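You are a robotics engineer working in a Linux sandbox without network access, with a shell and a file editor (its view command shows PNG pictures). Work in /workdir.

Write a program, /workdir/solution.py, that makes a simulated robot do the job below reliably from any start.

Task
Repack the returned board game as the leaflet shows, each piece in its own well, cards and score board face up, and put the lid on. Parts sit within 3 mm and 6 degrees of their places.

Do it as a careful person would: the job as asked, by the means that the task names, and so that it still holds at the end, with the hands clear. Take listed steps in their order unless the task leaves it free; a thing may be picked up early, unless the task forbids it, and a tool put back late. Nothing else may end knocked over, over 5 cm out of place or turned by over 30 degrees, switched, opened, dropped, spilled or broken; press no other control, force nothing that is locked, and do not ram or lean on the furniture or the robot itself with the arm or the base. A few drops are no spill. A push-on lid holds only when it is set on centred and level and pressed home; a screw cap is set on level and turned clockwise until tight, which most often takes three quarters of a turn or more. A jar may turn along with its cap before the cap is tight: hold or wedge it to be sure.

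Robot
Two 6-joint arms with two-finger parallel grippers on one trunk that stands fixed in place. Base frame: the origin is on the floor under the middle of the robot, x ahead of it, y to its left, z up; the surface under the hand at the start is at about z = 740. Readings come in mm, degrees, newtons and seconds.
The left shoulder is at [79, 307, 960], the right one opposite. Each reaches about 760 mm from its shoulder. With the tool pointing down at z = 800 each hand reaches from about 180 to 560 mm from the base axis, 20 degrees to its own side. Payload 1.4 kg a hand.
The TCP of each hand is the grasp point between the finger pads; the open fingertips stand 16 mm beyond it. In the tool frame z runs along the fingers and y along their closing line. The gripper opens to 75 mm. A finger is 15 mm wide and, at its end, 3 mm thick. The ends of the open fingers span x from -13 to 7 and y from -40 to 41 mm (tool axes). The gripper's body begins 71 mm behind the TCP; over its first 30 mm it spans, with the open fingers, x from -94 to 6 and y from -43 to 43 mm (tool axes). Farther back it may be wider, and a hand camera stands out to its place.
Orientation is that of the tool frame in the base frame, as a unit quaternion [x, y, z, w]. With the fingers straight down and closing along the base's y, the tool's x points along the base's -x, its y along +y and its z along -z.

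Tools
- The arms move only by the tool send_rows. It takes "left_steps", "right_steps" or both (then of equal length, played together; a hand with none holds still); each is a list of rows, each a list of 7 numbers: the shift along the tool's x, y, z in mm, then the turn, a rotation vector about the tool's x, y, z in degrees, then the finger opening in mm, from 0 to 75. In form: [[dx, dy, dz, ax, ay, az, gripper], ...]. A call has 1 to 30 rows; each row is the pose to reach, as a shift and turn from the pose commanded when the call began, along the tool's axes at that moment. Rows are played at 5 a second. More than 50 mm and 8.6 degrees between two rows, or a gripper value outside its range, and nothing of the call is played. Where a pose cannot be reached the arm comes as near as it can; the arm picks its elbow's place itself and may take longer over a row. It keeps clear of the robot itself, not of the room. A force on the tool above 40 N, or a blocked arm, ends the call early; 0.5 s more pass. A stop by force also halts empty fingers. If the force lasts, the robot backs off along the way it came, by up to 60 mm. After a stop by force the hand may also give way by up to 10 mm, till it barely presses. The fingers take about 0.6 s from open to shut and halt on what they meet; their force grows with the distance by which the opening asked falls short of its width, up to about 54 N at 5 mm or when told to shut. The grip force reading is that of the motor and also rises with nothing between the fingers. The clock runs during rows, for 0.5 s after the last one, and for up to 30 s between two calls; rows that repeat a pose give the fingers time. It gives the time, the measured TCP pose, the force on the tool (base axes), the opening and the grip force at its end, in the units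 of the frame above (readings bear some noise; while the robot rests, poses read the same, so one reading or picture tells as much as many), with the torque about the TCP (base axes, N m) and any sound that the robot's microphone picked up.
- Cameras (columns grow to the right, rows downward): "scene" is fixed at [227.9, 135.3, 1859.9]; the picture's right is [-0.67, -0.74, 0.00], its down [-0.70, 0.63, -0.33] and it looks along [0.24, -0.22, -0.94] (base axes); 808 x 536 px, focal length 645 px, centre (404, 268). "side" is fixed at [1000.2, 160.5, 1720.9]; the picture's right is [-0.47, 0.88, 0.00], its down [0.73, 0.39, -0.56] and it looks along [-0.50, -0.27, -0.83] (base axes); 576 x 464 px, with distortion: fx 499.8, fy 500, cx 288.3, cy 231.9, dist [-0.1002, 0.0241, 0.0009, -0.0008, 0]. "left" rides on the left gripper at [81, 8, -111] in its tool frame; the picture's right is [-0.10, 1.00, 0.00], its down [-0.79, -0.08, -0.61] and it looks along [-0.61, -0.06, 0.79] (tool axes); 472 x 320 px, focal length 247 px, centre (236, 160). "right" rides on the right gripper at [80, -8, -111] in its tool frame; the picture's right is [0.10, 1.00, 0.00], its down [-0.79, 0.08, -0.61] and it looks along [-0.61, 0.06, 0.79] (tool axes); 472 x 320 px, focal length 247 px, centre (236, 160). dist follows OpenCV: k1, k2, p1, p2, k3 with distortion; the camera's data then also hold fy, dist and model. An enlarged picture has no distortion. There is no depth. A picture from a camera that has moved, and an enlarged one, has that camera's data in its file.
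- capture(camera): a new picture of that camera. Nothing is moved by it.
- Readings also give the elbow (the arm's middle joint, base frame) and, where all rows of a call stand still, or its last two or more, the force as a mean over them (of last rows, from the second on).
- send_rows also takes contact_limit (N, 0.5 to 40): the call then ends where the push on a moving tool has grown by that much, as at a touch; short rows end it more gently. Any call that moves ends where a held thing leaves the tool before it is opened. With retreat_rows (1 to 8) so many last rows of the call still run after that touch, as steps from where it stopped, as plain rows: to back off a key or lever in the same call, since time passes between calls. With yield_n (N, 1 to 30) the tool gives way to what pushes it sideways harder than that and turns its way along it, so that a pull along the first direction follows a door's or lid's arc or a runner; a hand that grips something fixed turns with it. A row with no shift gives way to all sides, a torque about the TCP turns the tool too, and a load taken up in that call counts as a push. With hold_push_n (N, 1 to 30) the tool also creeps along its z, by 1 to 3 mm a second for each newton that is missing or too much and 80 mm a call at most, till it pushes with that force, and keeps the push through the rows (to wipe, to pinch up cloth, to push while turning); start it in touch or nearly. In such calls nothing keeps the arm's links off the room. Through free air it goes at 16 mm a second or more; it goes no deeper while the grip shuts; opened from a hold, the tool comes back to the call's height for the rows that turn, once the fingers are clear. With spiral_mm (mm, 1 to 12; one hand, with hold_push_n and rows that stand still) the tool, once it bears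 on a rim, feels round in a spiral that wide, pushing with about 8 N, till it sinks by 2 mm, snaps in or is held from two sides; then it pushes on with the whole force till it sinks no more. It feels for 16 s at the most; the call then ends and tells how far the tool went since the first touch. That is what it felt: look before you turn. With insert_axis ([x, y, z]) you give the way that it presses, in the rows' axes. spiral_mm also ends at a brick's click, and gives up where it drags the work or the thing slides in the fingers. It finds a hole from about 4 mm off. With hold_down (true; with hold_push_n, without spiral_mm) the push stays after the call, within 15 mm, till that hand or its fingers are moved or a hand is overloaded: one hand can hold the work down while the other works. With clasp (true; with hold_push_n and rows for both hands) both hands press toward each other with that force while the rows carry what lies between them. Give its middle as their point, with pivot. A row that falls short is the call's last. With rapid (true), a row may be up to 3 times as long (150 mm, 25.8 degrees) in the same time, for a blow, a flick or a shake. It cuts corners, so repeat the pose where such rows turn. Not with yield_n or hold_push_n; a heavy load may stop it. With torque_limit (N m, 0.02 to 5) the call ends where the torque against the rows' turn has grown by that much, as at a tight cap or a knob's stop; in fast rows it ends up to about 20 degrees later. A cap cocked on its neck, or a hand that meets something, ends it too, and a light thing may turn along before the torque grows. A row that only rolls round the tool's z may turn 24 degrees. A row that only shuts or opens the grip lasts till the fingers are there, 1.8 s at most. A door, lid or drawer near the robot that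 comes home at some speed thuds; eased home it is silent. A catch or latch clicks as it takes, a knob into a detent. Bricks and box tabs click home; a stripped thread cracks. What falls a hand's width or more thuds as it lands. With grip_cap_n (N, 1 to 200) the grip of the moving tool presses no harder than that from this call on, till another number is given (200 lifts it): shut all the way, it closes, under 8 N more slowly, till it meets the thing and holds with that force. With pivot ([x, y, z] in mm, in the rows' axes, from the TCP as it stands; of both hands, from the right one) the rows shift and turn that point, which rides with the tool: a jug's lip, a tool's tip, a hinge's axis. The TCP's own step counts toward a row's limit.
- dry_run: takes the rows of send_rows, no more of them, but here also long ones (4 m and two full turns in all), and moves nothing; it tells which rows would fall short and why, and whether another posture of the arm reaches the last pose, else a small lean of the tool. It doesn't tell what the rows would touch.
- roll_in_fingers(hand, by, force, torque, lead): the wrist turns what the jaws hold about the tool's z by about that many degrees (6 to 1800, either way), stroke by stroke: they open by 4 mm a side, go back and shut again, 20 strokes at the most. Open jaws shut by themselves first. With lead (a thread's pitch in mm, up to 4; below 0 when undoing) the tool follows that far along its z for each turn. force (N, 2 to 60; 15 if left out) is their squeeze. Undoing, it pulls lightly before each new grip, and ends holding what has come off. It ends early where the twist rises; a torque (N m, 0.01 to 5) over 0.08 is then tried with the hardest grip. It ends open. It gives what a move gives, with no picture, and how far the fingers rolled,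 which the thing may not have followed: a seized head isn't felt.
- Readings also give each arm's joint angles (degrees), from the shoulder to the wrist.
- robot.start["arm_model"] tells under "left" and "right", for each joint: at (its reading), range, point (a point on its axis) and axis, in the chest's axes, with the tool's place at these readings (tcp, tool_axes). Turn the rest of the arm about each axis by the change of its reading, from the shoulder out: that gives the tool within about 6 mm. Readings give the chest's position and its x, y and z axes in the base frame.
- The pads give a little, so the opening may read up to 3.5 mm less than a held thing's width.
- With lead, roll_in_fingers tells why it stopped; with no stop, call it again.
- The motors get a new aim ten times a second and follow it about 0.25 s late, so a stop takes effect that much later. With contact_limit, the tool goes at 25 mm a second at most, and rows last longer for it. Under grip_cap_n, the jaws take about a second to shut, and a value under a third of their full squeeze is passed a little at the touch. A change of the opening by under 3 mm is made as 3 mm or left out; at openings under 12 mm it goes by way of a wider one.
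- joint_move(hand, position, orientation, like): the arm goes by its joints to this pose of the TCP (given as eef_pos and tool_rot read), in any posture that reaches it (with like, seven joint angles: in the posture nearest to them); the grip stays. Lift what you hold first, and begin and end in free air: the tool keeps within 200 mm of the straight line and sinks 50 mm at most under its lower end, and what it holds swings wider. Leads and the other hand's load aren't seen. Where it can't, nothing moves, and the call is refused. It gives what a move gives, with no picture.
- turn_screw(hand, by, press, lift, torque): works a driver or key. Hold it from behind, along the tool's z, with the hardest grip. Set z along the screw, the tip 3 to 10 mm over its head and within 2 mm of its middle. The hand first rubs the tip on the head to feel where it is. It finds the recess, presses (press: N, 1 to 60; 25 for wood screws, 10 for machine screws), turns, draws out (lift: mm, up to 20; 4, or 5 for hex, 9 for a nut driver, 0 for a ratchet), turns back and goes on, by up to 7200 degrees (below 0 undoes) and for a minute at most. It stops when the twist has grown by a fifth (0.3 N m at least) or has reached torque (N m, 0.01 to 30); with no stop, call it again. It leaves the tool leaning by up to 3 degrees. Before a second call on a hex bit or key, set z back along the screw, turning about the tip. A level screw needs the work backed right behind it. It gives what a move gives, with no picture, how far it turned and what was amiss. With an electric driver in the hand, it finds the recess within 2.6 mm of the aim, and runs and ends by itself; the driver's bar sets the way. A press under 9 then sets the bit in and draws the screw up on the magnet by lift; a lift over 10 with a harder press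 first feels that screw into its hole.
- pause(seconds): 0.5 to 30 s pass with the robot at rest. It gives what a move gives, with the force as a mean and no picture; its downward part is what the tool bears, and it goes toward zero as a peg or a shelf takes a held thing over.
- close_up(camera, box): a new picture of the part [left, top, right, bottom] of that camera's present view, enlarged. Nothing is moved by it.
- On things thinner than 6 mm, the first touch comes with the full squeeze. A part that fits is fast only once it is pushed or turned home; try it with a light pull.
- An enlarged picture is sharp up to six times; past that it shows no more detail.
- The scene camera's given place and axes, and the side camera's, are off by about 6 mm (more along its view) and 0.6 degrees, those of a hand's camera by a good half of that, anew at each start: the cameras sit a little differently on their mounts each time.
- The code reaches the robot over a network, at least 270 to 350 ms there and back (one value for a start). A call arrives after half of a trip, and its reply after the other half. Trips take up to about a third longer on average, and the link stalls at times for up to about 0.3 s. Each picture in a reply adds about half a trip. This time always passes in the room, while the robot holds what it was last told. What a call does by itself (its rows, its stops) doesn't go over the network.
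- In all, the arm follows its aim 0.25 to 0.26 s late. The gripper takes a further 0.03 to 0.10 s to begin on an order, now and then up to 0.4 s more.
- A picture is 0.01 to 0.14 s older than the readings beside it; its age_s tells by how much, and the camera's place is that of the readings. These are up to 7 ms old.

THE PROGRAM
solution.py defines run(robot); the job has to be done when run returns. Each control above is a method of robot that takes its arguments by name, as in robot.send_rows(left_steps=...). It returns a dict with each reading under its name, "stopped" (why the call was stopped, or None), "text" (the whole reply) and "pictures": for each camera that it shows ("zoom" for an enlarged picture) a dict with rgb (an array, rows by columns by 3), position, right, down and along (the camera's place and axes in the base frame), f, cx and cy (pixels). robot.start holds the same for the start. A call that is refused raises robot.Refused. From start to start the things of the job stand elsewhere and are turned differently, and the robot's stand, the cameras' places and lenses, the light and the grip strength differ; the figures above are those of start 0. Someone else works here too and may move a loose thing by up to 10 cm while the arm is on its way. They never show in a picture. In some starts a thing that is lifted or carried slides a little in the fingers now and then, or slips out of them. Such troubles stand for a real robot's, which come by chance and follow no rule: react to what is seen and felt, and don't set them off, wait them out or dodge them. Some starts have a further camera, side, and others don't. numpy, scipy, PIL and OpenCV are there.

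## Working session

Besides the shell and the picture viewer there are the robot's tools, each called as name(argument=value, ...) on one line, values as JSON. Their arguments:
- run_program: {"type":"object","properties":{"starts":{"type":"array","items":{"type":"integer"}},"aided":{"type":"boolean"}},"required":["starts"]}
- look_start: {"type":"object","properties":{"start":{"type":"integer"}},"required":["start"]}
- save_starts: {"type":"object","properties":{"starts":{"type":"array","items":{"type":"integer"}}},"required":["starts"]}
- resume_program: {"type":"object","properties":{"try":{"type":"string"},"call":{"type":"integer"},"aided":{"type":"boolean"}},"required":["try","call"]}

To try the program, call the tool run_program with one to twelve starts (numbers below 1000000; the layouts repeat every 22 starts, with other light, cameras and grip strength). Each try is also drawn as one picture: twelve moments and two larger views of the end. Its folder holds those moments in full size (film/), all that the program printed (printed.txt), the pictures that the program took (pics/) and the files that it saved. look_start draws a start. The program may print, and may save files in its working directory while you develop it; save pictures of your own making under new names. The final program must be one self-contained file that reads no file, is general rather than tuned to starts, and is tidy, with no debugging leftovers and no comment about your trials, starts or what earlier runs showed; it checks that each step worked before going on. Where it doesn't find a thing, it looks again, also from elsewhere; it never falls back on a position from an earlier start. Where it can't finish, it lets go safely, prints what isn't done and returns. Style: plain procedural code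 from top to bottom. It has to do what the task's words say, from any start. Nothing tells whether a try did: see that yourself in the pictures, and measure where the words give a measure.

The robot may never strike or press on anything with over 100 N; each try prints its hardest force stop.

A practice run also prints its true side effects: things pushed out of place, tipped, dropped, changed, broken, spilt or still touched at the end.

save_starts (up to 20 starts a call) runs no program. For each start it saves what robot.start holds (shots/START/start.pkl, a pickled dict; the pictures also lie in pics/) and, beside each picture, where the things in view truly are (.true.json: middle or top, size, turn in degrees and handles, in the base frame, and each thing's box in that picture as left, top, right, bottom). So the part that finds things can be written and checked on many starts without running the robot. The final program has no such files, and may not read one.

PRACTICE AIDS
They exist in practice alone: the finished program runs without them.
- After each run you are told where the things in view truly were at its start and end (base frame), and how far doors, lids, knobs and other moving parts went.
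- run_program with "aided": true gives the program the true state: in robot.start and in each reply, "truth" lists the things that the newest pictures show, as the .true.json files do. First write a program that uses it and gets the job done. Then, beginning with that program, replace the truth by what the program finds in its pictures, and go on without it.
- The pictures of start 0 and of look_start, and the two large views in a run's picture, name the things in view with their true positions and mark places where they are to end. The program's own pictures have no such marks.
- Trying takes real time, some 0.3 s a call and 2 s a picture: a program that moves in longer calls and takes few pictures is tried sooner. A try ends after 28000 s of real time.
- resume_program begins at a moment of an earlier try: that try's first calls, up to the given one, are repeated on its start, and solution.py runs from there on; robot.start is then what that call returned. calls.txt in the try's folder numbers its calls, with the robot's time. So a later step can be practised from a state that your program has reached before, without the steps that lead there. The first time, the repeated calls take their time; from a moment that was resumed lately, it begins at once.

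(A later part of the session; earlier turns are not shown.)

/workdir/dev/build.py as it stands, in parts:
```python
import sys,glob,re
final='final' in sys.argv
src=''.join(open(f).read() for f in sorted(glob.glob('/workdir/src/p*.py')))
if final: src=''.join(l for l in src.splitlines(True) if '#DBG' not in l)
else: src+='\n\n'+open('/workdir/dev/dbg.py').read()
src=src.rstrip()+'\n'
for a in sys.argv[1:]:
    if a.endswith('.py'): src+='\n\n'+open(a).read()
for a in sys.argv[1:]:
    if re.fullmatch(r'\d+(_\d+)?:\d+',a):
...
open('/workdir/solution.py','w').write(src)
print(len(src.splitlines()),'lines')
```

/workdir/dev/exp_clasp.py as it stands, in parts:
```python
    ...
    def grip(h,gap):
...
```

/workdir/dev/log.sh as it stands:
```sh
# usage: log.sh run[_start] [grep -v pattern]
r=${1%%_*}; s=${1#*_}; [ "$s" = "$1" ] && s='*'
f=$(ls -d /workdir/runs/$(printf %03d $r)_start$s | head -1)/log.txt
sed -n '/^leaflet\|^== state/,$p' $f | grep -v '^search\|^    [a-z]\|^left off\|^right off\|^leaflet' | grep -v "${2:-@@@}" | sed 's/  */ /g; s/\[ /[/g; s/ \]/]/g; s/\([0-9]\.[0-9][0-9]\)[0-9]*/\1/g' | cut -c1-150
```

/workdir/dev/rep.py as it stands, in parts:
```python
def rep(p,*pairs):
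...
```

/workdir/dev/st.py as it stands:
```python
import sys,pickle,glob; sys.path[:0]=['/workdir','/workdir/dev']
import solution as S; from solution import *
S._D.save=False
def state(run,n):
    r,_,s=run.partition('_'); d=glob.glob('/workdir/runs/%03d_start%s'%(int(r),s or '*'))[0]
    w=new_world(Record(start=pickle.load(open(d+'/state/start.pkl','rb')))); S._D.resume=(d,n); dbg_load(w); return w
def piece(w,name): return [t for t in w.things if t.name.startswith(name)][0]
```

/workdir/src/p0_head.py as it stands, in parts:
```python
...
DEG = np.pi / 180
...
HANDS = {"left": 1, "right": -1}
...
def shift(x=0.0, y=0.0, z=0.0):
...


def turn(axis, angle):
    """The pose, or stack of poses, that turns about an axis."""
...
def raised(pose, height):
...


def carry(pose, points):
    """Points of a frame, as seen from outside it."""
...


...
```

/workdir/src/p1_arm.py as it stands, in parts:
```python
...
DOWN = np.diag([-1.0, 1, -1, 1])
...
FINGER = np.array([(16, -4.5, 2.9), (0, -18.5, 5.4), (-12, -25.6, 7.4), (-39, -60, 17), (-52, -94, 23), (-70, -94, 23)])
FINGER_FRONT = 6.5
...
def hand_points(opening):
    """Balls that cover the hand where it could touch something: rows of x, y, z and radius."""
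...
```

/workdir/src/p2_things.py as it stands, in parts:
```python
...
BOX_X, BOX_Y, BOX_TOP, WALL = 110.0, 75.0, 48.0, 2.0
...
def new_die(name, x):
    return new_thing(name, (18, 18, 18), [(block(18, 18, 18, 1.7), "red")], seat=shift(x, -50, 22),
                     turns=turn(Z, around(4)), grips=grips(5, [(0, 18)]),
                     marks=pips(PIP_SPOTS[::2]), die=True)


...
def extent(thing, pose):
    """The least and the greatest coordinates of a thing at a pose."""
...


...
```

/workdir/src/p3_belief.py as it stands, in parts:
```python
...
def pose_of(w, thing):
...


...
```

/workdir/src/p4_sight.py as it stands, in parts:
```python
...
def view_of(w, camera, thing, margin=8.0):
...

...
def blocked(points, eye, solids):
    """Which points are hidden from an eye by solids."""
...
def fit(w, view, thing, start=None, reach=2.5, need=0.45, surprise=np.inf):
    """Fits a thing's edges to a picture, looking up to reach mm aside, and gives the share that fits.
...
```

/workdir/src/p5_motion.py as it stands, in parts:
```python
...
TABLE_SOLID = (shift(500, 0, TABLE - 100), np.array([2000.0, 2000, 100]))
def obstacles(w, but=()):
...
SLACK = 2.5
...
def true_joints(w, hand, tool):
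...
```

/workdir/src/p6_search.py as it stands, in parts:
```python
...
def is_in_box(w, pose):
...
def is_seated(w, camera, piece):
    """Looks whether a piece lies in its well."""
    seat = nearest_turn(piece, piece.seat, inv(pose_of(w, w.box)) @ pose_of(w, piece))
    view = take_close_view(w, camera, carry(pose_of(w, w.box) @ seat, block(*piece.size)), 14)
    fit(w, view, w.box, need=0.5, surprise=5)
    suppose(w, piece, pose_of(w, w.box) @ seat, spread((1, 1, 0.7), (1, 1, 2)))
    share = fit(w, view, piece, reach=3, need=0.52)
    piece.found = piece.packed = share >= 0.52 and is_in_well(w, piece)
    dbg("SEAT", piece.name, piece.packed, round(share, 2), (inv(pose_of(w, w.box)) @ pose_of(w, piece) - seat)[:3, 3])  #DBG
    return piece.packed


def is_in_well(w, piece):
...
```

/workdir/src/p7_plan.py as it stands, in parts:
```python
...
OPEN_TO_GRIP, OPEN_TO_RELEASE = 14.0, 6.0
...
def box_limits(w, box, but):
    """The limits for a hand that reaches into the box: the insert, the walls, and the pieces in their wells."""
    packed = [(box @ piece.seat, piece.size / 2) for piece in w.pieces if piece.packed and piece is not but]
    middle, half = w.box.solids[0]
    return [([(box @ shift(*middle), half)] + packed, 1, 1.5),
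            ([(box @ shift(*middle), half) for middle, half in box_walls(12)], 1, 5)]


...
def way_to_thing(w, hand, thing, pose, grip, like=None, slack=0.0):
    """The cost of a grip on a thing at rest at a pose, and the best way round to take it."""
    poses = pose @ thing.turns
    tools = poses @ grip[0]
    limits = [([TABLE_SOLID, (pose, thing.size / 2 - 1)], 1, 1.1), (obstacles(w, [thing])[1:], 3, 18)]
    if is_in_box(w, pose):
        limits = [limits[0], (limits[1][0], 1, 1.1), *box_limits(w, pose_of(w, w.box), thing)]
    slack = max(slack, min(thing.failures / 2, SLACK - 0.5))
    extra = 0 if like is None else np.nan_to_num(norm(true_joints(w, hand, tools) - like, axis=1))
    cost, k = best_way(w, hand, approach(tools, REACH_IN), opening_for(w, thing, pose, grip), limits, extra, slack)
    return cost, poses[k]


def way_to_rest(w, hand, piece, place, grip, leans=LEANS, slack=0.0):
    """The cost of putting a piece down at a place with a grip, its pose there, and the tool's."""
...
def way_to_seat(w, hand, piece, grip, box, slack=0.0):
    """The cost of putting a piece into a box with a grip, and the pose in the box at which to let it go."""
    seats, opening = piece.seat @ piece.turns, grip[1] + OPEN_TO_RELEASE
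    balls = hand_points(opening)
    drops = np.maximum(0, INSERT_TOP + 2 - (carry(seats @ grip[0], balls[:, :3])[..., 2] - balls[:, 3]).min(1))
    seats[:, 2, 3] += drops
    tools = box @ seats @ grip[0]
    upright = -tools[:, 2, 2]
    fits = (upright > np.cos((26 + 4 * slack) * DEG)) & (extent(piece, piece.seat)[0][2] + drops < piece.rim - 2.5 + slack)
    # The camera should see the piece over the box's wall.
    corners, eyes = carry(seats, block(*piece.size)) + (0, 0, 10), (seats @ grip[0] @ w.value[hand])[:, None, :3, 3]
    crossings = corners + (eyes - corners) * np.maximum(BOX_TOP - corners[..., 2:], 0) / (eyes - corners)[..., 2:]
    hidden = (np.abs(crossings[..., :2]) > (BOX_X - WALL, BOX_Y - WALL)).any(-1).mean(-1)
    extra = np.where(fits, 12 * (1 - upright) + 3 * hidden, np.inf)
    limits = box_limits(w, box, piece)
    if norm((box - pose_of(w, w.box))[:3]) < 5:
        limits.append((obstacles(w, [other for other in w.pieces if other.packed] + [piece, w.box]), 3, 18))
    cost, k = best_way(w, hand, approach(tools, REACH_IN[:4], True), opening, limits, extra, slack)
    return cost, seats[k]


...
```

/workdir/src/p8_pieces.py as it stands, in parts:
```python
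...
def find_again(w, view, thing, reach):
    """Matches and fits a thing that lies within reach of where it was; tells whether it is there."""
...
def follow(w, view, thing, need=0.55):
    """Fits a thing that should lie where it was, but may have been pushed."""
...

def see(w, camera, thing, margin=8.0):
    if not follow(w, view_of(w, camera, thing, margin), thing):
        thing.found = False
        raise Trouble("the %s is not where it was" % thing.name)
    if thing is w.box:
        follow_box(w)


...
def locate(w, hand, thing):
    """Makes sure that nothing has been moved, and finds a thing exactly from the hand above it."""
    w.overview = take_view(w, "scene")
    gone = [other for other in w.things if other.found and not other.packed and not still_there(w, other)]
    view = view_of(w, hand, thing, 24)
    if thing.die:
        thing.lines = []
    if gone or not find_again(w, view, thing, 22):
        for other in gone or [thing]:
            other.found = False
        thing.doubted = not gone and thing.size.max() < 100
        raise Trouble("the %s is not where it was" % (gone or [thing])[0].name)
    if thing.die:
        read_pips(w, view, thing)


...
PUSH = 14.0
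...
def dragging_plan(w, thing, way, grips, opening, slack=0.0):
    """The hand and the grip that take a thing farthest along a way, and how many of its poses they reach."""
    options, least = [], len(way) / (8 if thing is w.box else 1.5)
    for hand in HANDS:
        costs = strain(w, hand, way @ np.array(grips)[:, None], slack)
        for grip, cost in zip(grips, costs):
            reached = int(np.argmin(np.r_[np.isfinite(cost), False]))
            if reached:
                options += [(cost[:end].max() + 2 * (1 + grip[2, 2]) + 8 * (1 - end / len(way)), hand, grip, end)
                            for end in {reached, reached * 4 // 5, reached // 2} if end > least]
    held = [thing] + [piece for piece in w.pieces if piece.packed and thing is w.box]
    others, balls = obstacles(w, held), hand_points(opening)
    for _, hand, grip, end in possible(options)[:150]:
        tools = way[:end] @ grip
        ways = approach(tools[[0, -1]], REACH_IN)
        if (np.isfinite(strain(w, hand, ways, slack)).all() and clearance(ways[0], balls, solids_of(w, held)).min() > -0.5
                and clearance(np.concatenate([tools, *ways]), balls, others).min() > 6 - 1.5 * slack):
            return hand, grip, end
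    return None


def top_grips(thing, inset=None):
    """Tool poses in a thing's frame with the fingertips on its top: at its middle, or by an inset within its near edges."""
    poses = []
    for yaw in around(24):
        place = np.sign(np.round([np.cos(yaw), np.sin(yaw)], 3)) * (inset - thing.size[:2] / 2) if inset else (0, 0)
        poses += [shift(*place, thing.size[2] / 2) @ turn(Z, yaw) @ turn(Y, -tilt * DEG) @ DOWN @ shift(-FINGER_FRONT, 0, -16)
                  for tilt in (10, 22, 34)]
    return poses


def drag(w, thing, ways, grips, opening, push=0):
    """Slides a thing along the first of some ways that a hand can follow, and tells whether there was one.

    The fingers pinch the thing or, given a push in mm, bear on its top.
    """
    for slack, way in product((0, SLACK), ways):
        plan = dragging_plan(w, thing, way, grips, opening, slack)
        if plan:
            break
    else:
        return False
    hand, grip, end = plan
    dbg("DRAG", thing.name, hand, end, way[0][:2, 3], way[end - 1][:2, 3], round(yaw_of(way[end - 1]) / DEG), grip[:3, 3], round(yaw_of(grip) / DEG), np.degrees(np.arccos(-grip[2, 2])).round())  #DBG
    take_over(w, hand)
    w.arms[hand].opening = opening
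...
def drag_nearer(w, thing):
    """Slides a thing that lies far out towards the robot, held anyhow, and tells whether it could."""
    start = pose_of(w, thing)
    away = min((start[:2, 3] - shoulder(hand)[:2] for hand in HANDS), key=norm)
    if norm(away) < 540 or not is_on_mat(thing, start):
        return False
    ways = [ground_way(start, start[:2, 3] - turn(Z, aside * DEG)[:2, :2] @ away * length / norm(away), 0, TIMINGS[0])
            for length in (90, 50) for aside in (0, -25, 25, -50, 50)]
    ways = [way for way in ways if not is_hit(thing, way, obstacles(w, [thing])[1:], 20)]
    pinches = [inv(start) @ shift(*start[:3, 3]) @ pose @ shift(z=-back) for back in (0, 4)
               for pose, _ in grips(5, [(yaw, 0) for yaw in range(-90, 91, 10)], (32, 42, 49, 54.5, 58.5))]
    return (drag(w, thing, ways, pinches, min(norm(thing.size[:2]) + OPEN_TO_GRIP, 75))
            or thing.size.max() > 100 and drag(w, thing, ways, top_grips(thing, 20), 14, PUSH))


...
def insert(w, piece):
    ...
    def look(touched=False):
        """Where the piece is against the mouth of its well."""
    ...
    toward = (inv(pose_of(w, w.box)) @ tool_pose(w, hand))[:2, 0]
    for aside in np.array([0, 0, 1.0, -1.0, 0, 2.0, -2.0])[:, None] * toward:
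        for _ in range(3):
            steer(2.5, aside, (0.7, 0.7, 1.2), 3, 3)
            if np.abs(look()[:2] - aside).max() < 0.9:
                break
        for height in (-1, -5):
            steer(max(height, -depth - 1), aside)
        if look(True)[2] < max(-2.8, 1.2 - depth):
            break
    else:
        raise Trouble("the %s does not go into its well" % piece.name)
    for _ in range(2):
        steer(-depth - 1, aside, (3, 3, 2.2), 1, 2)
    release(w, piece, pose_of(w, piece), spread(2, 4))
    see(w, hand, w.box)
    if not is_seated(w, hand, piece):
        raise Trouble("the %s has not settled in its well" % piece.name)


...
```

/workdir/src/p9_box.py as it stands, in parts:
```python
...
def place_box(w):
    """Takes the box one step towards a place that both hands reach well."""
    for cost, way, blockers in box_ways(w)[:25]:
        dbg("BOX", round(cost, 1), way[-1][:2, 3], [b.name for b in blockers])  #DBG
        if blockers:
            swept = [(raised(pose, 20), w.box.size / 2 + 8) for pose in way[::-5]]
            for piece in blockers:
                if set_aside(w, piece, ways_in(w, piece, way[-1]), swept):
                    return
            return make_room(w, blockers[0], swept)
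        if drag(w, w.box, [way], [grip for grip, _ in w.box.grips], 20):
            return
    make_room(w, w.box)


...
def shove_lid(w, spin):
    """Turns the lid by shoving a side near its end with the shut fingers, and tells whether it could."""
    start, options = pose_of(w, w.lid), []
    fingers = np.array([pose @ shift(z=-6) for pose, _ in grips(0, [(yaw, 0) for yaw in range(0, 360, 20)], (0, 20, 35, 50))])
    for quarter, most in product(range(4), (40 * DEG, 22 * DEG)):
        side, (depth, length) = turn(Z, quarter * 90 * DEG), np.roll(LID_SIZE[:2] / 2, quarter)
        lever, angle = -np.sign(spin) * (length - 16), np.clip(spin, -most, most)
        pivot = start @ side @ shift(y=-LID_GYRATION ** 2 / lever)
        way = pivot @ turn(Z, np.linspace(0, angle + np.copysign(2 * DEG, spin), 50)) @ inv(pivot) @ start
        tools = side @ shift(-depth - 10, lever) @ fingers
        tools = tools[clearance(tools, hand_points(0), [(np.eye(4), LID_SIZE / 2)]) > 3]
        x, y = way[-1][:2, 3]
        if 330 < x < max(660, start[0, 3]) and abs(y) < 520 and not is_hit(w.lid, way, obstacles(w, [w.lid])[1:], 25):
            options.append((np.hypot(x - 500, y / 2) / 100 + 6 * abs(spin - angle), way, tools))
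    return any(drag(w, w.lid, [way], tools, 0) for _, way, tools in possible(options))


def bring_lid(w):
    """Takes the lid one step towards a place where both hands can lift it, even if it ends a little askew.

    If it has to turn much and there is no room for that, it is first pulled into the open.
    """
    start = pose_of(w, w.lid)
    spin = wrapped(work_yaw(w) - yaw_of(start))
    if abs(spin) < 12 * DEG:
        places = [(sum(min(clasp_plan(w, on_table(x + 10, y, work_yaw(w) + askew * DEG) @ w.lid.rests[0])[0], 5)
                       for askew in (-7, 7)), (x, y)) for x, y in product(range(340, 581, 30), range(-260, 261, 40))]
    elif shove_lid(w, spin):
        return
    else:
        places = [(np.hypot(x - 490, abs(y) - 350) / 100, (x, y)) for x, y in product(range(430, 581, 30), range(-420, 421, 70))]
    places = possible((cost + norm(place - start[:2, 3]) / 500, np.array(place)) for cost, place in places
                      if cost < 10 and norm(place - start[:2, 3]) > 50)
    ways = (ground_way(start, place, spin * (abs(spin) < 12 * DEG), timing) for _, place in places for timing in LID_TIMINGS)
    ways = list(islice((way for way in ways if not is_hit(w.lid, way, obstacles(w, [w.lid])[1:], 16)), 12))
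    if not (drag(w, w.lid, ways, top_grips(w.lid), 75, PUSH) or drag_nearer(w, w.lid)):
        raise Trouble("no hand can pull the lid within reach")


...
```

View /workdir/v/a.png

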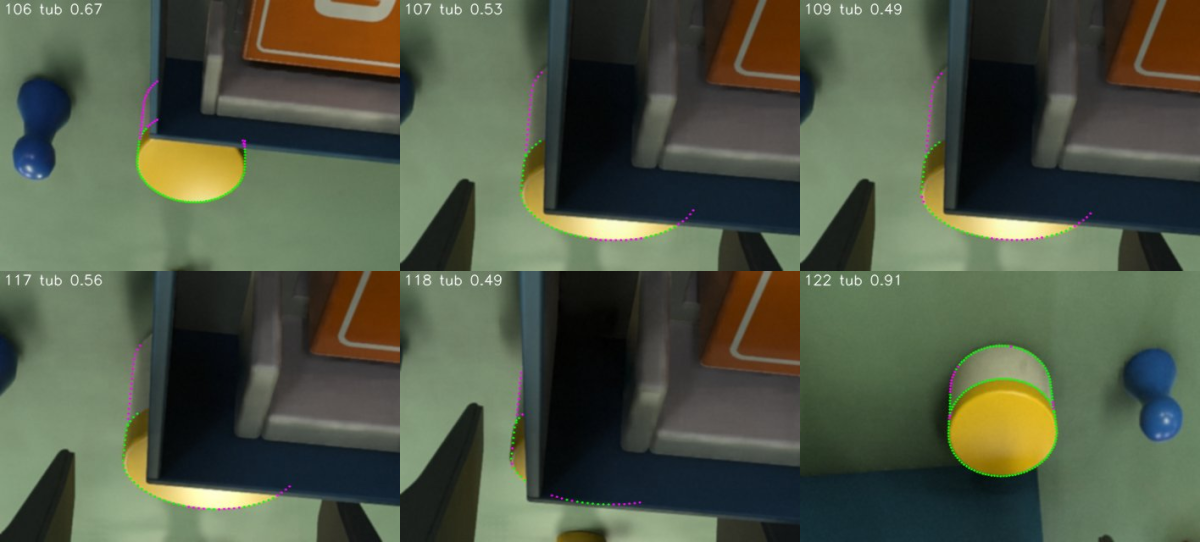

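```bash
cd /workdir; cat > dev/e.py <<'E'
from rep import *
rep('src/p7_plan.py',
'''    limits = [([TABLE_SOLID, (pose, thing.size / 2 - 1)], 1, 1.1), (obstacles(w, [thing])[1:], 3, 18)]
    if is_in_box(w, pose):
        limits = [limits[0], (limits[1][0], 1, 1.1), *box_limits(w, pose_of(w, w.box), thing)]
    slack = max(slack, min(thing.failures / 2, SLACK - 0.5))
    extra = 0 if like is None else np.nan_to_num(norm(true_joints(w, hand, tools) - like, axis=1))
''','''    limits = [([TABLE_SOLID, (pose, thing.size / 2 - 1)], 1, 1.1), (obstacles(w, [thing])[1:], 3, 18)]
    extra = 0 if like is None else np.nan_to_num(norm(true_joints(w, hand, tools) - like, axis=1))
    if is_in_box(w, pose):
        limits = [limits[0], (limits[1][0], 1, 1.1), *box_limits(w, pose_of(w, w.box), thing)]
    else:
        # The camera should not have to look through the box.
        shell = raised(pose_of(w, w.box), BOX_TOP / 2), w.box.size / 2 + 5
        extra = extra + 5 * blocked((tools @ w.value[hand])[:, :3, 3], pose[:3, 3], [shell])
    slack = max(slack, min(thing.failures / 2, SLACK - 0.5))
''',
'+ packed, 1, 1.5),','+ packed, 0.5, 1),',
'INSERT_TOP + 2 - (carry','INSERT_TOP + 1.2 - (carry',
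'''    fits = (upright > np.cos((26 + 4 * slack) * DEG)) & (extent(piece, piece.seat)[0][2] + drops < piece.rim - 2.5 + slack)
''','''    depths = piece.rim - extent(piece, piece.seat)[0][2] - drops
    fits = (upright > np.cos((26 + 4 * slack) * DEG)) & (depths > 4 - slack / 2.5)
''')
rep('src/p2_things.py','grips=grips(5, [(0, 18)]),','grips=grips(6, [(0, 18)]),')
rep('src/p6_search.py',
'''    share = fit(w, view, piece, reach=3, need=0.52)
    piece.found = piece.packed = share >= 0.52 and is_in_well(w, piece)
''','''    need = 0.75 if piece.die else 0.6
    share = fit(w, view, piece, reach=3, need=need)
    piece.found = piece.packed = share >= need and is_in_well(w, piece)
''')
rep('src/p8_pieces.py',
'''def see(w, camera, thing, margin=8.0):
    if not follow(w, view_of(w, camera, thing, margin), thing):
''','''def views_of(w, camera, thing, margin):
    """A camera's view of a thing; for the lid, which shows little but a dark side to a low hand, then the scene's."""
    yield view_of(w, camera, thing, margin)
    if thing is w.lid and camera in HANDS:
        yield view_of(w, "scene", thing, 24)


def see(w, camera, thing, margin=8.0):
    if not any(follow(w, view, thing) for view in views_of(w, camera, thing, margin)):
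''',
'''    view = view_of(w, hand, thing, 24)
    if thing.die:
        thing.lines = []
    if gone or not find_again(w, view, thing, 22):
''','''    if thing.die:
        thing.lines = []
    view = not gone and next((view for view in views_of(w, hand, thing, 24) if find_again(w, view, thing, 22)), None)
    if not view:
''',
'''    options, least = [], len(way) / (8 if thing is w.box else 1.5)
''','''    options, least, chance = [], len(way) / (8 if thing is w.box else 1.5), np.random.default_rng(thing.failures)
''',
'''            if reached:
                options += [(cost[:end].max() + 2 * (1 + grip[2, 2]) + 8 * (1 - end / len(way)), hand, grip, end)
''','''            awkward = 2 * (1 + grip[2, 2]) + chance.uniform(0, min(thing.failures, 4))
            if reached:
                options += [(cost[:end].max() + awkward + 8 * (1 - end / len(way)), hand, grip, end)
''',
'''def top_grips(thing, inset=None):''','''def fingertips_on(point, yaw, tilt, roll=0):
    """The tool's pose with the lowest edge of its fingertips on a point."""
    axes = turn(Z, yaw) @ turn(Y, -tilt * DEG) @ DOWN @ turn(Z, roll * DEG)
    return shift(*point) @ axes @ shift(-FINGER_FRONT, FINGER[0, 2] * np.sign(roll), -FINGER[0, 0])


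def top_grips(thing, inset=None):''',
'''        poses += [shift(*place, thing.size[2] / 2) @ turn(Z, yaw) @ turn(Y, -tilt * DEG) @ DOWN @ shift(-FINGER_FRONT, 0, -16)
                  for tilt in (10, 22, 34)]
''','''        poses += [fingertips_on((*place, thing.size[2] / 2), yaw, tilt) for tilt in (10, 22, 34)]
''',
'''def drag(w, thing, ways, grips, opening, push=0):
    """Slides a thing along the first of some ways that a hand can follow, and tells whether there was one.

    The fingers pinch the thing or, given a push in mm, bear on its top.
    """
    for slack, way in product((0, SLACK), ways):
''','''def drag(w, thing, ways, *holds):
    """Slides a thing along the first of some ways that a hand can follow, and tells whether there was one.

    Each hold gives grips, an opening and a push in mm. With a push the fingers bear on the thing, else they pinch it.
    """
    for slack, (grips, opening, push), way in product((0, SLACK), holds, ways):
''',
'''    pinches = [inv(start) @ shift(*start[:3, 3]) @ pose @ shift(z=-back) for back in (0, 4)
               for pose, _ in grips(5, [(yaw, 0) for yaw in range(-90, 91, 10)], (32, 42, 49, 54.5, 58.5))]
    return (drag(w, thing, ways, pinches, min(norm(thing.size[:2]) + OPEN_TO_GRIP, 75))
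            or thing.size.max() > 100 and drag(w, thing, ways, top_grips(thing, 20), 14, PUSH))
''','''    level, yaws = inv(start) @ shift(*start[:3, 3]), range(-90, 91, 10)
    pinches = [level @ pose @ shift(z=-back) for back in (0, 4)
               for pose, _ in grips(5, [(yaw, 0) for yaw in yaws], (32, 42, 49, 54.5, 58.5))]
    holds = [(pinches, min(norm(thing.size[:2]) + OPEN_TO_GRIP, 75), 0)]
    if thing.size.max() > 100:
        holds.append((top_grips(thing, 20), 14, PUSH))
    # Rolled so that its camera is out of the way, the hand lies flatter and reaches farther than it can grip.
    top = 0, 0, extent(thing, start)[1][2] - start[2, 3]
    holds.append(([level @ fingertips_on(top, yaw * DEG, tilt, roll)
                   for yaw, tilt, roll in product(yaws, (50, 56, 62), (-60, 60))], 0, 9))
    return drag(w, thing, ways, *holds)
''',
'''if look(True)[2] < max(-2.8, 1.2 - depth):''','''if look(True)[2] < max(-2.8, 0.6 - depth):''',
'''(3, 3, 2.2), 1, 2)''','''(3, 3, 1.7), 1, 2)''')
rep('src/p9_box.py',
'drag(w, w.box, [way], [grip for grip, _ in w.box.grips], 20)','drag(w, w.box, [way], ([grip for grip, _ in w.box.grips], 20, 0))',
'drag(w, w.lid, [way], tools, 0)','drag(w, w.lid, [way], (tools, 0, 0))',
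'drag(w, w.lid, ways, top_grips(w.lid), 75, PUSH)','drag(w, w.lid, ways, (top_grips(w.lid), 75, PUSH))')
E
PYTHONPATH=dev python dev/e.py; python dev/build.py; cat > dev/tt.py <<'E'
from st import *
for roll in (60,-60,0):
    t=fingertips_on((0,0,0),0,56,roll); print(roll, carry(t,hand_points(0)[:,:3])[:,2].min())
E
python dev/tt.py
```

```text
2542 lines
60 0.0
-60 0.0
0 0.0
```

```bash
cd /workdir; cat > dev/stop.py <<'E'
_old_pack=pack
def pack(w,piece):
    if piece.name==_STOP: raise SystemExit
    return _old_pack(w,piece)
E
echo "_STOP='second die'" > dev/x.py; python dev/build.py dev/x.py dev/stop.py 44_38:251
```

```text
/workdir/runs/044_start38
2552 lines
```

resume_program(try="044_start38", call=251)

```text
start 38: the program ran to its end; ended at 520 s after 66 calls; force stops 0; side effects: none; picture: runs/045_start38/film.png
truly, at the start (base frame, mm): blue game box middle [450.0, -35.0, 764.0], turned -144.0 degrees; game pawn middle [664.0, 83.0, 756.0], turned 70.0 degrees; game pawn middle [414.0, -206.0, 756.0], turned 125.0 degrees; game pawn middle [262.0, 66.0, 756.0], turned -75.0 degrees; game pawn middle [483.0, 129.0, 756.0], turned -15.0 degrees; game die middle [641.0, -65.0, 749.0], turned 82.0 degrees; game die middle [753.0, 172.0, 749.0], turned 48.0 degrees; sand timer middle [640.0, 377.0, 775.0], turned -121.0 degrees; token tub middle [411.0, 186.0, 753.0], turned -132.0 degrees; card pack middle [477.0, 348.0, 749.0], turned 139.0 degrees; card pack middle [572.0, 203.0, 749.0], turned -31.0 degrees; score board middle [429.0, -398.0, 746.0], turned 92.0 degrees; picture lid middle [575.0, -357.0, 756.0], turned -102.0 degrees
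truly, at the end (base frame, mm): blue game box middle [310.0, -3.0, 764.0], turned -90.0 degrees; game pawn middle [664.0, 83.0, 756.0], turned 70.0 degrees; game pawn middle [414.0, -206.0, 756.0], turned 125.0 degrees; game pawn middle [401.0, 279.0, 756.0], turned -74.0 degrees; game pawn middle [483.0, 129.0, 756.0], turned -15.0 degrees; game die middle [641.0, -65.0, 749.0], turned 82.0 degrees; game die middle [260.0, -48.0, 762.0], turned 90.0 degrees; sand timer middle [293.0, -65.0, 761.0], turned 0.0 degrees; token tub middle [342.0, -80.0, 759.0], turned -104.0 degrees; card pack middle [342.0, 62.0, 763.0], turned 89.0 degrees; card pack middle [341.0, -16.0, 763.0], turned -90.0 degrees; score board middle [429.0, -398.0, 746.0], turned 92.0 degrees; picture lid middle [575.0, -357.0, 756.0], turned -102.0 degrees
```

```bash
cd /workdir; sh dev/log.sh 45 | head -80
```

```text
== state 251
PACK first die inf None None t=0/107
STAGE first die inf None None t=0/107
DRAG first die left 50 [756.52 174.94] [667.94 190.84] 48 [-4.51 11.29 21.61] -9 62.0 t=0/108
 again first die [0.75, 0.78] [0.99, 0.99, 0.99]
 fit 1 left first die f762 n172 share 0.99 step [4.21 -0.47 -0.31] [0.02 0.06 0.52] chi 0.5 
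 fit 2 left first die f1118 n157 share 0.97 step [-0.09 -0.58 0.49] [0. -0.07 0.15] chi 0.6 
 again first die [0.81, 0.39] [0.95, 0.31, 0.0]
 fit 3 scene first die f3764 n156 share 0.95 step [52.79 -13.89 -0.29] [-0.13 -0.05 0.69] chi 1.4 
DRAGGED True [720.85 177.06] 49 t=441/118
== state 265
PACK first die inf None None t=441/118
STAGE first die 4.3 left [410. 200. 749.] t=441/119
 again first die [0.73, 0.76] [1.0, 1.0, 1.0]
 fit 4 left first die f787 n168 share 1.00 step [1.13 -0.25 0.3] [-0.16 0.03 -0.08] chi 0.9 
 play left t=453 err [3.55 -0.25 5.69] F [-14.7, 1.0, 3.1] 
 play left t=454 err [-3.46 -0.11 -5.65] F [15.9, -1.4, -4.5] 
 fit 5 left first die f1301 n140 share 0.79 step [-0.02 -3.42 0.36] [0.06 0. -0.36] chi 2.0 
 play left t=458 err [1.67 -0.13 3.77] F [-15.1, 1.4, 4.1] 
 fit 6 left first die f1267 n137 share 0.98 step [0.45 0.26 0.11] [0.18 0.16 0.19] chi 1.6 
 grip error [-2.06 1.24 0.08 0.48 -0.79 0.19]
 width 17.2 18
 fit 7 left first die f984 n76 share 0.99 step [0.39 -0.4 -0.28] [-0.28 0.03 0.03] chi 0.4 
 slide? 0.99 0.99 75 75 [-0.09 -0.03 0.6 0.12 -0.16 -0.2] 0.5
 fit 8 left first die f984 n76 share 0.99 step [0.17 -0.18 -0.25] [-0.26 0.06 -0.] chi 0.4 
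 fit 9 left first die f985 n76 share 0.89 step [0.8 -0.25 -0.27] [-0.18 0.55 -0.97] chi 1.6 
 slide? 1.0 0.89 75 68 [-0.31 -0.19 0.82 0.88 0.54 0.43] 1.7
 fit 10 left first die f985 n75 share 1.00 step [0.35 -0.16 -0.26] [-0.12 0.72 -0.59] chi 1.6 
 touch 9.86 8.82 [-2.3 1.4 5.3]
 touch 3.5 0.20 [-2.3 1.1 5.3]
 fit 11 left first die f742 n149 share 0.95 step [0. -0.29 -0.2] [-0.07 -0.01 -2.11] chi 0.8 
== state 291
PACK first die 0.2 left 10.0 t=484/135
 again first die [0.77, 0.77] [0.7, 0.7, 0.7]
 fit 12 left first die f965 n147 share 0.70 step [-2.42 0.97 -0.16] [-0.08 0.11 2.] chi 1.3 
 fit 13 left first die f1311 n239 share 0.90 step [-0.07 0.19 0.26] [-0.17 0.08 -0.3] chi 1.3 
 fit 14 left first die f1218 n238 share 0.93 step [-0.22 -0.31 0.16] [-0.12 0.02 -0.18] chi 1.1 
 grip error [-0.49 -0.39 -0.95 0.51 0.78 0.25]
 width 17.3 18
 fit 15 left first die f936 n117 share 1.00 step [0.49 -0.02 1.12] [-0.03 -0.59 -0.09] chi 0.4 
 slide? 1.0 1.0 117 117 [-0.25 -0. -1.16 0.02 -0.59 0.09] 1.1
 fit 16 left first die f936 n117 share 1.00 step [0.61 -0.04 0.89] [-0.06 -0.67 -0.09] chi 1.0 
 fit 17 left first die f934 n117 share 1.00 step [-0.25 0.06 0.37] [0.12 0.51 -0.11] chi 0.3 
 slide? 1.0 1.0 117 117 [0.27 0.05 -0.34 -0.13 0.52 0.09] 0.5
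 fit 18 left first die f934 n117 share 1.00 step [-0.1 0.04 0.16] [0.12 0.25 -0.06] chi 0.4 
 fit 19 left box f319 n376 share 0.82 step [3.58 1.59 0.02] [0.09 -0.25 -0.11] chi 4.6 
 fit 20 left box f303 n352 share 0.91 step [0.16 -1.56 0.36] [-0.17 -0. -0.3] chi 2.8 
 fit 21 left first die f713 n117 share 1.00 step [-0.03 0. 0.03] [-0.04 0.07 0.03] chi 0.2 
 fit 22 left box f713 n107 share 0.78 step [0.65 -0.55 0.07] [-0.01 -0.03 -0.08] chi 2.1 
 look [0.29 -0.65 -0.5] [0.38 0.24 2.5] [-6.2 6.1 2.]
 fit 23 left first die f713 n117 share 1.00 step [-0.03 0. 0.04] [-0.01 0.08 -0.01] chi 0.1 
 fit 24 left box f713 n104 share 0.74 step [0.52 -1.05 -0.42] [-0.04 -0.16 -0.27] chi 2.8 
 look [0.62 -0.31 -0.28] [-0.16 -0.1 -5.58] [6.1 -5.6 4.9]
 fit 25 left box f318 n414 share 0.93 step [-0.05 -1.87 0.56] [-0.22 -0.06 -0.02] chi 2.3 
 fit 26 left box f1130 n70 share 1.00 step [-0.07 -0.06 0.] [-0.01 0.08 0.05] chi 1.1 
 fit 27 left first die f1130 n171 share 0.99 step [0.24 0.41 0.13] [-0.46 0.39 0.07] chi 0.8 
SEAT first die True 0.99 [-0.41 0.24 0.12] t=518/150
== state 317
```

```bash
cd /workdir; grep -n "== state\|CLASP\|DRAG \|TROUBLE" runs/044_start32/log.txt | tail -32 | head -12 | cut -c1-150
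```

```text
622:DRAG lid right 50 [ 700.72 -446.39] [ 612.99 -426.34] 14 [-92.97  57.98  33.27] -30 22.0 t=944/516
629:== state 636
633:CLASP inf {'left': 0, 'right': 12} [ 634.76 -432.64  756.08] 14.019951708215386 t=971/530
634:DRAG lid right 50 [ 634.76 -432.64] [ 490. -350.] 14 [-2.52  2.52 32.9 ] -45 34.0 t=971/530
641:== state 650
645:CLASP inf {'left': 0, 'right': 12} [ 504.05 -357.67  756.1 ] 13.206271799182439 t=1001/545
646:DRAG lid right 50 [ 504.05 -357.67] [ 439.15 -262.18] 55 [ 87.96 -89.59  13.11] 10 35.0 t=1001/545
649:TROUBLE the lid is not where it was t=1009/548
668:== state 662
672:CLASP inf {'left': 0, 'right': 12} [ 504.12 -357.69  756.02] 13.211522834341823 t=1019/554
673:DRAG lid right 50 [ 504.12 -357.69] [ 439.2  -262.21] 55 [ 87.96 -89.59  13.11] 10 35.0 t=1019/554
676:TROUBLE the lid is not where it was t=1028/557
```

```bash
cd /workdir; python dev/build.py 44_32:650
```

```text
/workdir/runs/044_start32
2543 lines
```

resume_program(try="044_start32", call=650)

```text
start 32: the program ran to its end; ended at 1263 s after 137 calls; force stops 1, the hardest at 40 N; side effects: none; picture: runs/046_start32/film.png
truly, at the start (base frame, mm): blue game box middle [470.0, -142.0, 764.0], turned 42.0 degrees; game pawn middle [437.0, 148.0, 756.0], turned 125.0 degrees; game pawn middle [253.0, 137.0, 756.0], turned 3.0 degrees; game pawn middle [513.0, 27.0, 756.0], turned 54.0 degrees; game pawn middle [376.0, 306.0, 756.0], turned -91.0 degrees; game die middle [440.0, 50.0, 749.0], turned 127.0 degrees; game die middle [464.0, 191.0, 749.0], turned 163.0 degrees; sand timer middle [647.0, 234.0, 775.0], turned -30.0 degrees; token tub middle [423.0, 359.0, 753.0], turned 83.0 degrees; card pack middle [664.0, -36.0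, 749.0], turned -175.0 degrees; card pack middle [550.0, 179.0, 749.0], turned -80.0 degrees; score board middle [441.0, -396.0, 746.0], turned -76.0 degrees; picture lid middle [704.0, -444.0, 756.0], turned 15.0 degrees
truly, at the end (base frame, mm): blue game box middle [316.0, -5.0, 764.0], turned 89.0 degrees; game pawn middle [357.0, -90.0, 761.0], turned 170.0 degrees; game pawn middle [357.0, -59.0, 761.0], turned -164.0 degrees; game pawn middle [358.0, -28.0, 761.0], turned 113.0 degrees; game pawn middle [358.0, 2.0, 761.0], turned 178.0 degrees; game die middle [366.0, 41.0, 762.0], turned 89.0 degrees; game die middle [366.0, 77.0, 762.0], turned -91.0 degrees; sand timer middle [334.0, 57.0, 761.0], turned 0.0 degrees; token tub middle [284.0, 75.0, 759.0], turned 51.0 degrees; card pack middle [283.0, -68.0, 763.0], turned -91.0 degrees; card pack middle [284.0, 9.0, 763.0], turned 89.0 degrees; score board middle [284.0, -5.0, 778.0], turned 89.0 degrees; picture lid middle [317.0, -5.0, 774.0], turned 90.0 degrees
Trouble: a move ended early: stopped in row 12 (right hand): the force on the tool passed its limit at 40 N (the readings are from after the stop); the commanded pose is now the measured one.
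The game is packed and its lid is on.
```

```bash
cd /workdir; sh dev/log.sh 46 '^  fit\|^  play' | head -80
```

```text
== state 650
BOARD [-0.47 -0.76 1.13] t=0/335
CLASP inf {'left': 0, 'right': 12} [504.15 -357.67 756.1] 13.22 t=0/335
DRAG lid right 50 [504.15 -357.67] [439.22 -262.2] 55 [87.96 -89.59 13.11] 10 35.0 t=0/335
 again lid [0.1, 0.79] [0.44, 0.45]
 again lid [0.78, 0.78] [0.84, 0.84, 0.84]
 again lid [0.01, 0.7] [0.32, 0.32]
 again lid [0.77, 0.78] [0.92, 0.92, 0.92]
DRAGGED True [438.02 -270.6] 54 t=1036/349
== state 668
BOARD [-0.45 -0.76 1.03] t=1036/351
CLASP inf {'left': 0, 'right': 12} [438.08 -270.61 756.34] 53.98 t=1036/351
DRAG lid right 50 [438.08 -270.61] [538.42 -301.3] 92 [-106.04 89.59 13.11] -10 35.0 t=1036/351
 again lid [0.82, 0.76] [0.94, 0.94, 0.94]
 again lid [0.77, 0.79] [0.88, 0.88, 0.88]
DRAGGED True [536.74 -297.74] 91 t=1073/363
== state 686
BOARD [-0.39 -0.7 0.93] t=1073/365
CLASP inf {'left': 0, 'right': 0} [536.73 -297.72 756.31] 90.68 t=1073/365
DRAG lid right 50 [536.73 -297.72] [490. -60.] 90 [-3.14 -1.81 32.89] -150 10.0 t=1073/366
 again lid [0.77, 0.74] [0.98, 0.98, 0.98]
TROUBLE a move ended early: stopped in row 12 (right hand): the force on the tool passed its limit at 40 N (the readings are from after the stop); the
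== state 700
BOARD [-0.44 -0.77 1.] t=1097/378
CLASP inf {'left': 0, 'right': 0} [540.33 -285.26 756.05] 90.64 t=1097/378
DRAG lid right 50 [540.33 -285.26] [490. -60.] 90 [3.5 0.94 32.89] 15 10.0 t=1097/379
 again lid [0.73, 0.74] [0.91, 0.91, 0.91]
 again lid [0.77, 0.78] [0.93, 0.93, 0.5]
DRAGGED True [493.57 -77.28] 91 t=1137/391
== state 715
BOARD [-0.44 -0.76 0.95] t=1137/393
CLASP 0.3 {'left': 12, 'right': 12} [493.58 -77.27 756.14] 90.68 t=1137/393
 again lid [0.71, 0.73] [0.91, 0.91, 0.91]
 again lid [0.75, 0.76] [0.91, 0.91, 0.91]
LID [-71.28 -182.46 -18.76 -0.29 -0.16 1.43] [[-7.0, 9.8, 6.8], [-1.7, -8.4, 5.4]] [-0.29 -0.05 -0.01 0.04 0.25 -0.17] [-0.32 -0.05 0.01 -0.01 0.48 -0
LID [-72.8 -181.88 53.36 0.44 -0.34 1.22] [[3.2, 2.1, 1.1], [9.4, -2.9, -1.6]] [-0.15 -0.04 -0. 0.05 0.52 0.01] [-0.36 -0. 0.03 -0.02 0.39 -0.28] t=11
LID [4.11 13.63 69.22 -4.46 4.14 -2.58] [[3.4, 2.3, -0.7], [4.5, 0.4, -0.5]] [-0.05 -0.02 -0.02 0.15 0.32 0.08] [-0.29 0.05 -0.03 0.06 0.46 -0.23] t=1
LID [6.33 9.09 50.67 -5.73 4.03 0.41] [[0.9, 3.7, 1.7], [3.2, -2.5, 1.3]] [-0.07 -0.01 -0.03 0.21 0.21 0.04] [-0.24 0.07 -0.02 0.11 0.47 -0.13] t=1192
LID [7.29 6.07 46.13 -6.98 5.13 0.22] [[-1.1, 3.1, 2.5], [-0.3, -4.3, 2.4]] [-0.08 -0. -0.04 0.25 0.41 0.14] [-0.16 0.07 -0.03 0.08 0.52 -0.07] t=1196
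LID [6.41 6.67 34.65 -7.17 4.12 0.99] [[0.0, 4.1, 3.7], [-0.9, -2.8, 3.2]] [-0.06 0. -0.03 0.28 0.25 0.04] [-0.12 0.08 -0.02 0.06 0.69 -0.05] t=1201/4
LID [-0.61 6.67 26.46 -7.03 -0.33 -0.02] [[-3.2, 8.4, -0.8], [-0.8, -2.4, 2.8]] [-0.12 0.03 -0.05 0.25 0.15 -0.05] [-0.1 0.07 -0.01 -0.01 0.62 0.05] t
LID [-0.56 -3.93 15.09 4.86 0.57 0.1] [[-5.4, 5.1, 0.6], [-4.9, -6.5, 0.0]] [-0.27 0.03 -0.01 0.15 0.12 -0.11] [-0.1 0.07 -0.02 0.03 0.67 0.11] t=1215
LID [-0.29 -2.99 3.29 -0.2 -0.5 0.82] [[2.7, 2.9, -3.7], [2.9, -2.7, 0.0]] [-0.07 -0.04 0.06 0.06 0.37 -0.31] [-0.13 0.06 -0.02 0.02 0.56 0.23] t=1220
PRESS [-1. -1.2 24.3] [-0.09 -0.44 4.24] t=1249/454
HOME 1.62 0.29 t=1261/459
```

```bash
cd /workdir; sed -n '/== state 686/,/== state 715/p' runs/046_start32/log.txt | grep -v "^    \|off \[" | cut -c1-200; sed -n '/^def dbg_play/,/^def /p' dev/dbg.py; grep -n "play" runs/04[34]*/log.txt | awk -F'F \\[' '{split($2,a,","); if (a[3]+0>18) print $0}' | cut -c1-140 | head -20
```

```text
== state 686
  fit 15 scene box f2555 n416 share 0.77 step [ 0.04 -0.   -0.05] [-0.01 -0.02  0.03] chi 0.6 
  fit 16 scene score board f3853 n424 share 0.98 step [-0.4  -0.71  0.94] [ 0.35 -2.15 -0.23] chi 3.2 
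BOARD [-0.39 -0.7   0.93] t=1073/365
CLASP inf {'left': 0, 'right': 0} [ 536.73 -297.72  756.31] 90.68021765064016 t=1073/365
DRAG lid right 50 [ 536.73 -297.72] [490. -60.] 90 [-3.14 -1.81 32.89] -150 10.0 t=1073/366
  again lid [0.77, 0.74] [0.98, 0.98, 0.98]
  fit 17 right lid f314 n194 share 0.98 step [ 0.04 -1.43  0.04] [ 0.02 -0.03 -0.  ] chi 0.6 
  fit 18 right lid f247 n182 share 0.98 step [-0.02  0.4   0.18] [ 0.04 -0.03  0.1 ] chi 0.5 
  play right t=1091 err [-0.  0. -0.] F [-1.4, -1.1, 4.4] stopped in row 12 (right hand): the force on the tool passed its limit at 40 N (the readings are from after the stop); the commanded pose is n
TROUBLE a move ended early: stopped in row 12 (right hand): the force on the tool passed its limit at 40 N (the readings are from after the stop); the commanded pose is now the measured one t=1091/372
search scene lid [ 541. -288.  756.] -> lid [('lid', [0.78])]
  fit 19 scene lid f2462 n282 share 0.89 step [-0.75  0.21  0.18] [-0.08  0.11  0.06] chi 1.2 
leaflet (array([881., -55., 890.]), np.float64(-0.0), array([150., 223., 150.]))
== state 700
  fit 20 scene box f2555 n416 share 0.77 step [ 0.04 -0.   -0.05] [-0.01 -0.02  0.02] chi 0.6 
  fit 21 scene score board f3853 n424 share 0.85 step [-0.41  2.28  1.  ] [ 0.36 -1.72 -0.23] chi 3.0 
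BOARD [-0.44 -0.77  1.  ] t=1097/378
CLASP inf {'left': 0, 'right': 0} [ 540.33 -285.26  756.05] 90.64901731717637 t=1097/378
DRAG lid right 50 [ 540.33 -285.26] [490. -60.] 90 [ 3.5   0.94 32.89] 15 10.0 t=1097/379
  again lid [0.73, 0.74] [0.91, 0.91, 0.91]
  fit 22 right lid f339 n186 share 0.91 step [0.3  0.42 0.05] [0.09 0.07 0.13] chi 0.6 
  fit 23 right lid f247 n162 share 0.86 step [-0.13  1.27  0.12] [0.06 0.02 0.09] chi 1.2 
  play right t=1123 err [  6.79 -19.39  13.93] F [-4.3, -7.0, 15.2] 
  play right t=1127 err [  5.47 -18.2   13.95] F [-6.0, -7.1, 14.8] 
  again lid [0.77, 0.78] [0.93, 0.93, 0.5]
  fit 24 scene lid f2124 n273 share 0.93 step [  3.56 -17.29   0.18] [0.03 0.09 0.66] chi 1.3 
DRAGGED True [493.57 -77.28] 91 t=1137/391
== state 715
def dbg_play(w,paths,reply):
    for h in paths:
        e=as_step(inv(w.arms[h].command)@read_pose(reply,h))
        bad=reply['stopped'] or [k for k in reply if 'out of reach' in k]
        if bad or norm(reply[h+'_wrist_force'])>14: dbg('  play',h,'t=%.0f'%reply['clock'],'err',w.arms[h].command[:3,:3]@e[:3],'F',reply[h+'_wrist_force'],bad or '')
    _D.clock=reply['clock']
    if _D.save:
        with open('joints.txt','a') as f:
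            for h in paths: print(_D.calls,h,len(paths[h]),*np.round(commanded_joints(w,h)/DEG,3),*np.round(w.arms[h].joints/DEG,3),*reply[h+'_wrist_force'],*np.round(tool_pose(w,h)[:3,3],2),file=f)
def dbg_state(w):
runs/043_start28/log.txt:77:  play left t=1251 err [-2.22 -0.95 10.57] F [1.0, -1.8, 21.1] 
runs/044_start29/log.txt:661:  play right t=1081 err [-0.24 -4.13  9.78] F [-3.4, -1.0, 22.4] 
runs/044_start39/log.txt:90:  play right t=182 err [-1.23  1.81  6.18] F [-7.1, 1.2, 24.2] 
runs/044_start39/log.txt:860:  play left t=1357 err [-2.56  8.01  7.97] F [0.1, -0.4, 26.8] 
runs/044_start43/log.txt:616:  play left t=1053 err [0.24 4.48 9.7 ] F [-3.1, 0.8, 22.2] 
runs/044_start50/log.txt:826:  play right t=1369 err [ 3.5  -6.23 13.72] F [-1.1, -6.7, 18.9] 
runs/044_start50/log.txt:827:  play right t=1371 err [ 3.5  -6.03 13.72] F [-2.2, -8.0, 19.9] 
runs/044_start50/log.txt:897:  play left t=1482 err [-3.79 -0.8  10.94] F [1.2, -1.3, 19.4] 
```

```bash
cd /workdir; awk '$1>=36+0' runs/046_start32/joints.txt | sed -n 1,200p | grep right | sed -n 1,14p | cut -c1-200; grep -n "1091\|109[0-9]\." runs/046_start32/calls.txt | cut -c1-300 | head
```

```text
653 right 20 -16.877 48.293 71.029 31.173 70.531 -35.697 -16.631 47.664 71.454 31.451 71.298 -35.121 -6.6 2.4 1.4 586.99 -433.42 843.48
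657 right 9 -15.33 55.837 69.294 24.705 72.326 -33.442 -15.431 55.846 68.737 26.01 71.691 -34.008 -10.8 3.2 1.8 604.21 -426.52 790.76
660 right 4 -14.987 59.421 67.308 23.284 72.329 -33.082 -14.958 58.969 67.662 23.827 71.925 -33.574 -11.1 3.0 2.2 609.67 -423.67 770.28
661 right 4 -14.987 59.421 67.308 23.284 72.329 -33.082 -14.914 58.981 67.65 23.75 72.073 -33.44 -10.1 2.6 2.6 609.96 -423.68 770.26
662 right 28 2.368 52.184 79.438 29.731 61.124 -59.701 2.232 52.638 79.495 28.88 61.623 -59.31 8.3 -0.2 -3.8 564.27 -242.44 767.91
663 right 3 2.368 52.184 79.438 29.731 61.124 -59.701 2.233 52.585 79.573 28.855 61.623 -59.309 8.1 0.4 -2.5 564.05 -242.44 768.0
664 right 9 -0.319 44.113 77.56 40.84 61.028 -62.057 -0.384 44.602 77.794 40.017 61.348 -61.746 1.4 0.9 -3.7 554.84 -263.84 833.82
665 right 1 -0.314 43.384 75.826 43.301 61.439 -61.697 -0.327 44.077 75.487 42.687 61.408 -61.758 0.5 0.5 -3.4 557.47 -263.68 847.5
666 right 24 -80.0 -5.0 100.0 85.0 90.0 0.0 -79.627 -5.169 100.117 84.687 89.544 -0.337 1.2 -3.7 2.6 104.59 -499.3 1020.94
671 right 23 -16.217 -13.221 152.226 21.181 62.516 -56.273 -16.258 -12.709 152.166 21.219 63.314 -55.79 3.8 -3.1 -0.2 285.26 -321.76 838.48
674 right 8 -11.271 0.747 156.901 0.515 65.326 -50.085 -11.799 0.863 156.568 1.272 64.493 -51.127 -1.4 -1.8 3.8 298.04 -308.17 790.34
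676 right 4 -9.772 8.113 157.591 -8.016 65.683 -48.504 -10.042 7.969 157.643 -7.57 65.192 -49.357 -0.8 -1.3 3.4 301.63 -303.13 768.63
677 right 2 -9.798 7.661 156.953 -6.732 65.668 -48.734 -9.961 7.909 156.961 -7.31 65.238 -49.221 -1.0 -1.6 -1.5 305.55 -303.64 770.42
678 right 2 -9.793 7.341 157.674 -8.157 65.499 -48.678 -9.724 7.418 157.572 -7.475 65.23 -48.972 3.3 -3.5 -3.5 302.96 -302.02 770.23
695:695 1091.3 s send_rows
696:696 1092.7 s send_rows
697:697 1097.3 s send_rows
698:698 1098.4 s joint_move
699:699 1098.8 s capture
700:700 1099.5 s close_up
```

```bash
cd /workdir; awk '$1>=686 && $1<=712' runs/046_start32/joints.txt | cut -c1-200
```

```text
689 right 20 0.751 49.613 59.154 64.766 101.378 58.603 0.856 49.128 59.779 64.992 100.71 58.158 -10.6 -1.1 -1.0 531.66 -292.81 865.66
692 right 8 -0.179 53.772 64.492 55.588 100.357 56.806 -0.117 53.333 64.762 55.712 100.538 57.029 0.3 1.0 1.8 537.2 -299.68 811.0
694 right 4 -0.38 55.398 65.91 52.543 100.504 56.491 -0.251 54.904 65.934 52.897 100.678 56.881 -2.5 1.3 1.9 538.4 -301.31 793.43
695 right 44 3.379 53.039 70.248 48.611 105.288 61.018 3.379 53.039 70.248 48.611 105.288 61.018 -1.4 -1.1 4.4 539.41 -284.28 788.41
696 right 3 3.317 48.946 62.935 60.131 105.181 60.968 3.408 49.204 63.727 58.452 105.354 61.03 1.7 0.2 -2.7 541.9 -284.14 846.05
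697 right 18 -80.0 -5.0 100.0 85.0 90.0 0.0 -79.552 -4.879 99.892 84.833 90.911 0.791 1.0 -1.1 1.2 101.57 -500.22 1020.57
703 right 32 4.809 51.054 56.558 73.227 82.967 -102.074 4.744 50.729 57.057 73.241 83.563 -101.436 -10.7 -0.8 0.0 538.74 -291.32 864.69
704 right 32 4.809 51.054 56.558 73.227 82.967 -102.074 4.784 50.823 56.886 73.328 83.562 -101.65 -10.9 -1.1 0.3 539.23 -290.93 864.68
707 right 8 5.775 53.96 64.159 62.776 83.29 -100.258 5.892 53.207 64.842 62.773 83.624 -100.437 -1.5 -0.5 2.6 538.84 -282.12 811.45
709 right 4 6.144 55.097 66.56 59.052 83.52 -99.766 6.105 54.833 66.499 59.55 83.543 -100.228 0.2 -0.5 2.1 538.81 -280.87 791.45
710 right 44 25.374 56.471 67.504 53.731 82.623 -80.427 24.916 55.207 67.278 55.624 88.193 -81.819 -4.3 -7.0 15.2 508.41 -142.84 786.73
711 right 44 33.214 60.948 58.749 56.583 83.092 -72.271 32.892 59.963 58.01 59.617 88.257 -73.332 -6.0 -7.1 14.8 492.21 -75.18 786.5
712 right 11 32.451 56.394 47.488 73.682 88.147 -73.762 32.421 56.521 48.16 72.947 87.517 -73.628 0.0 0.2 -3.5 491.85 -76.39 856.39
```

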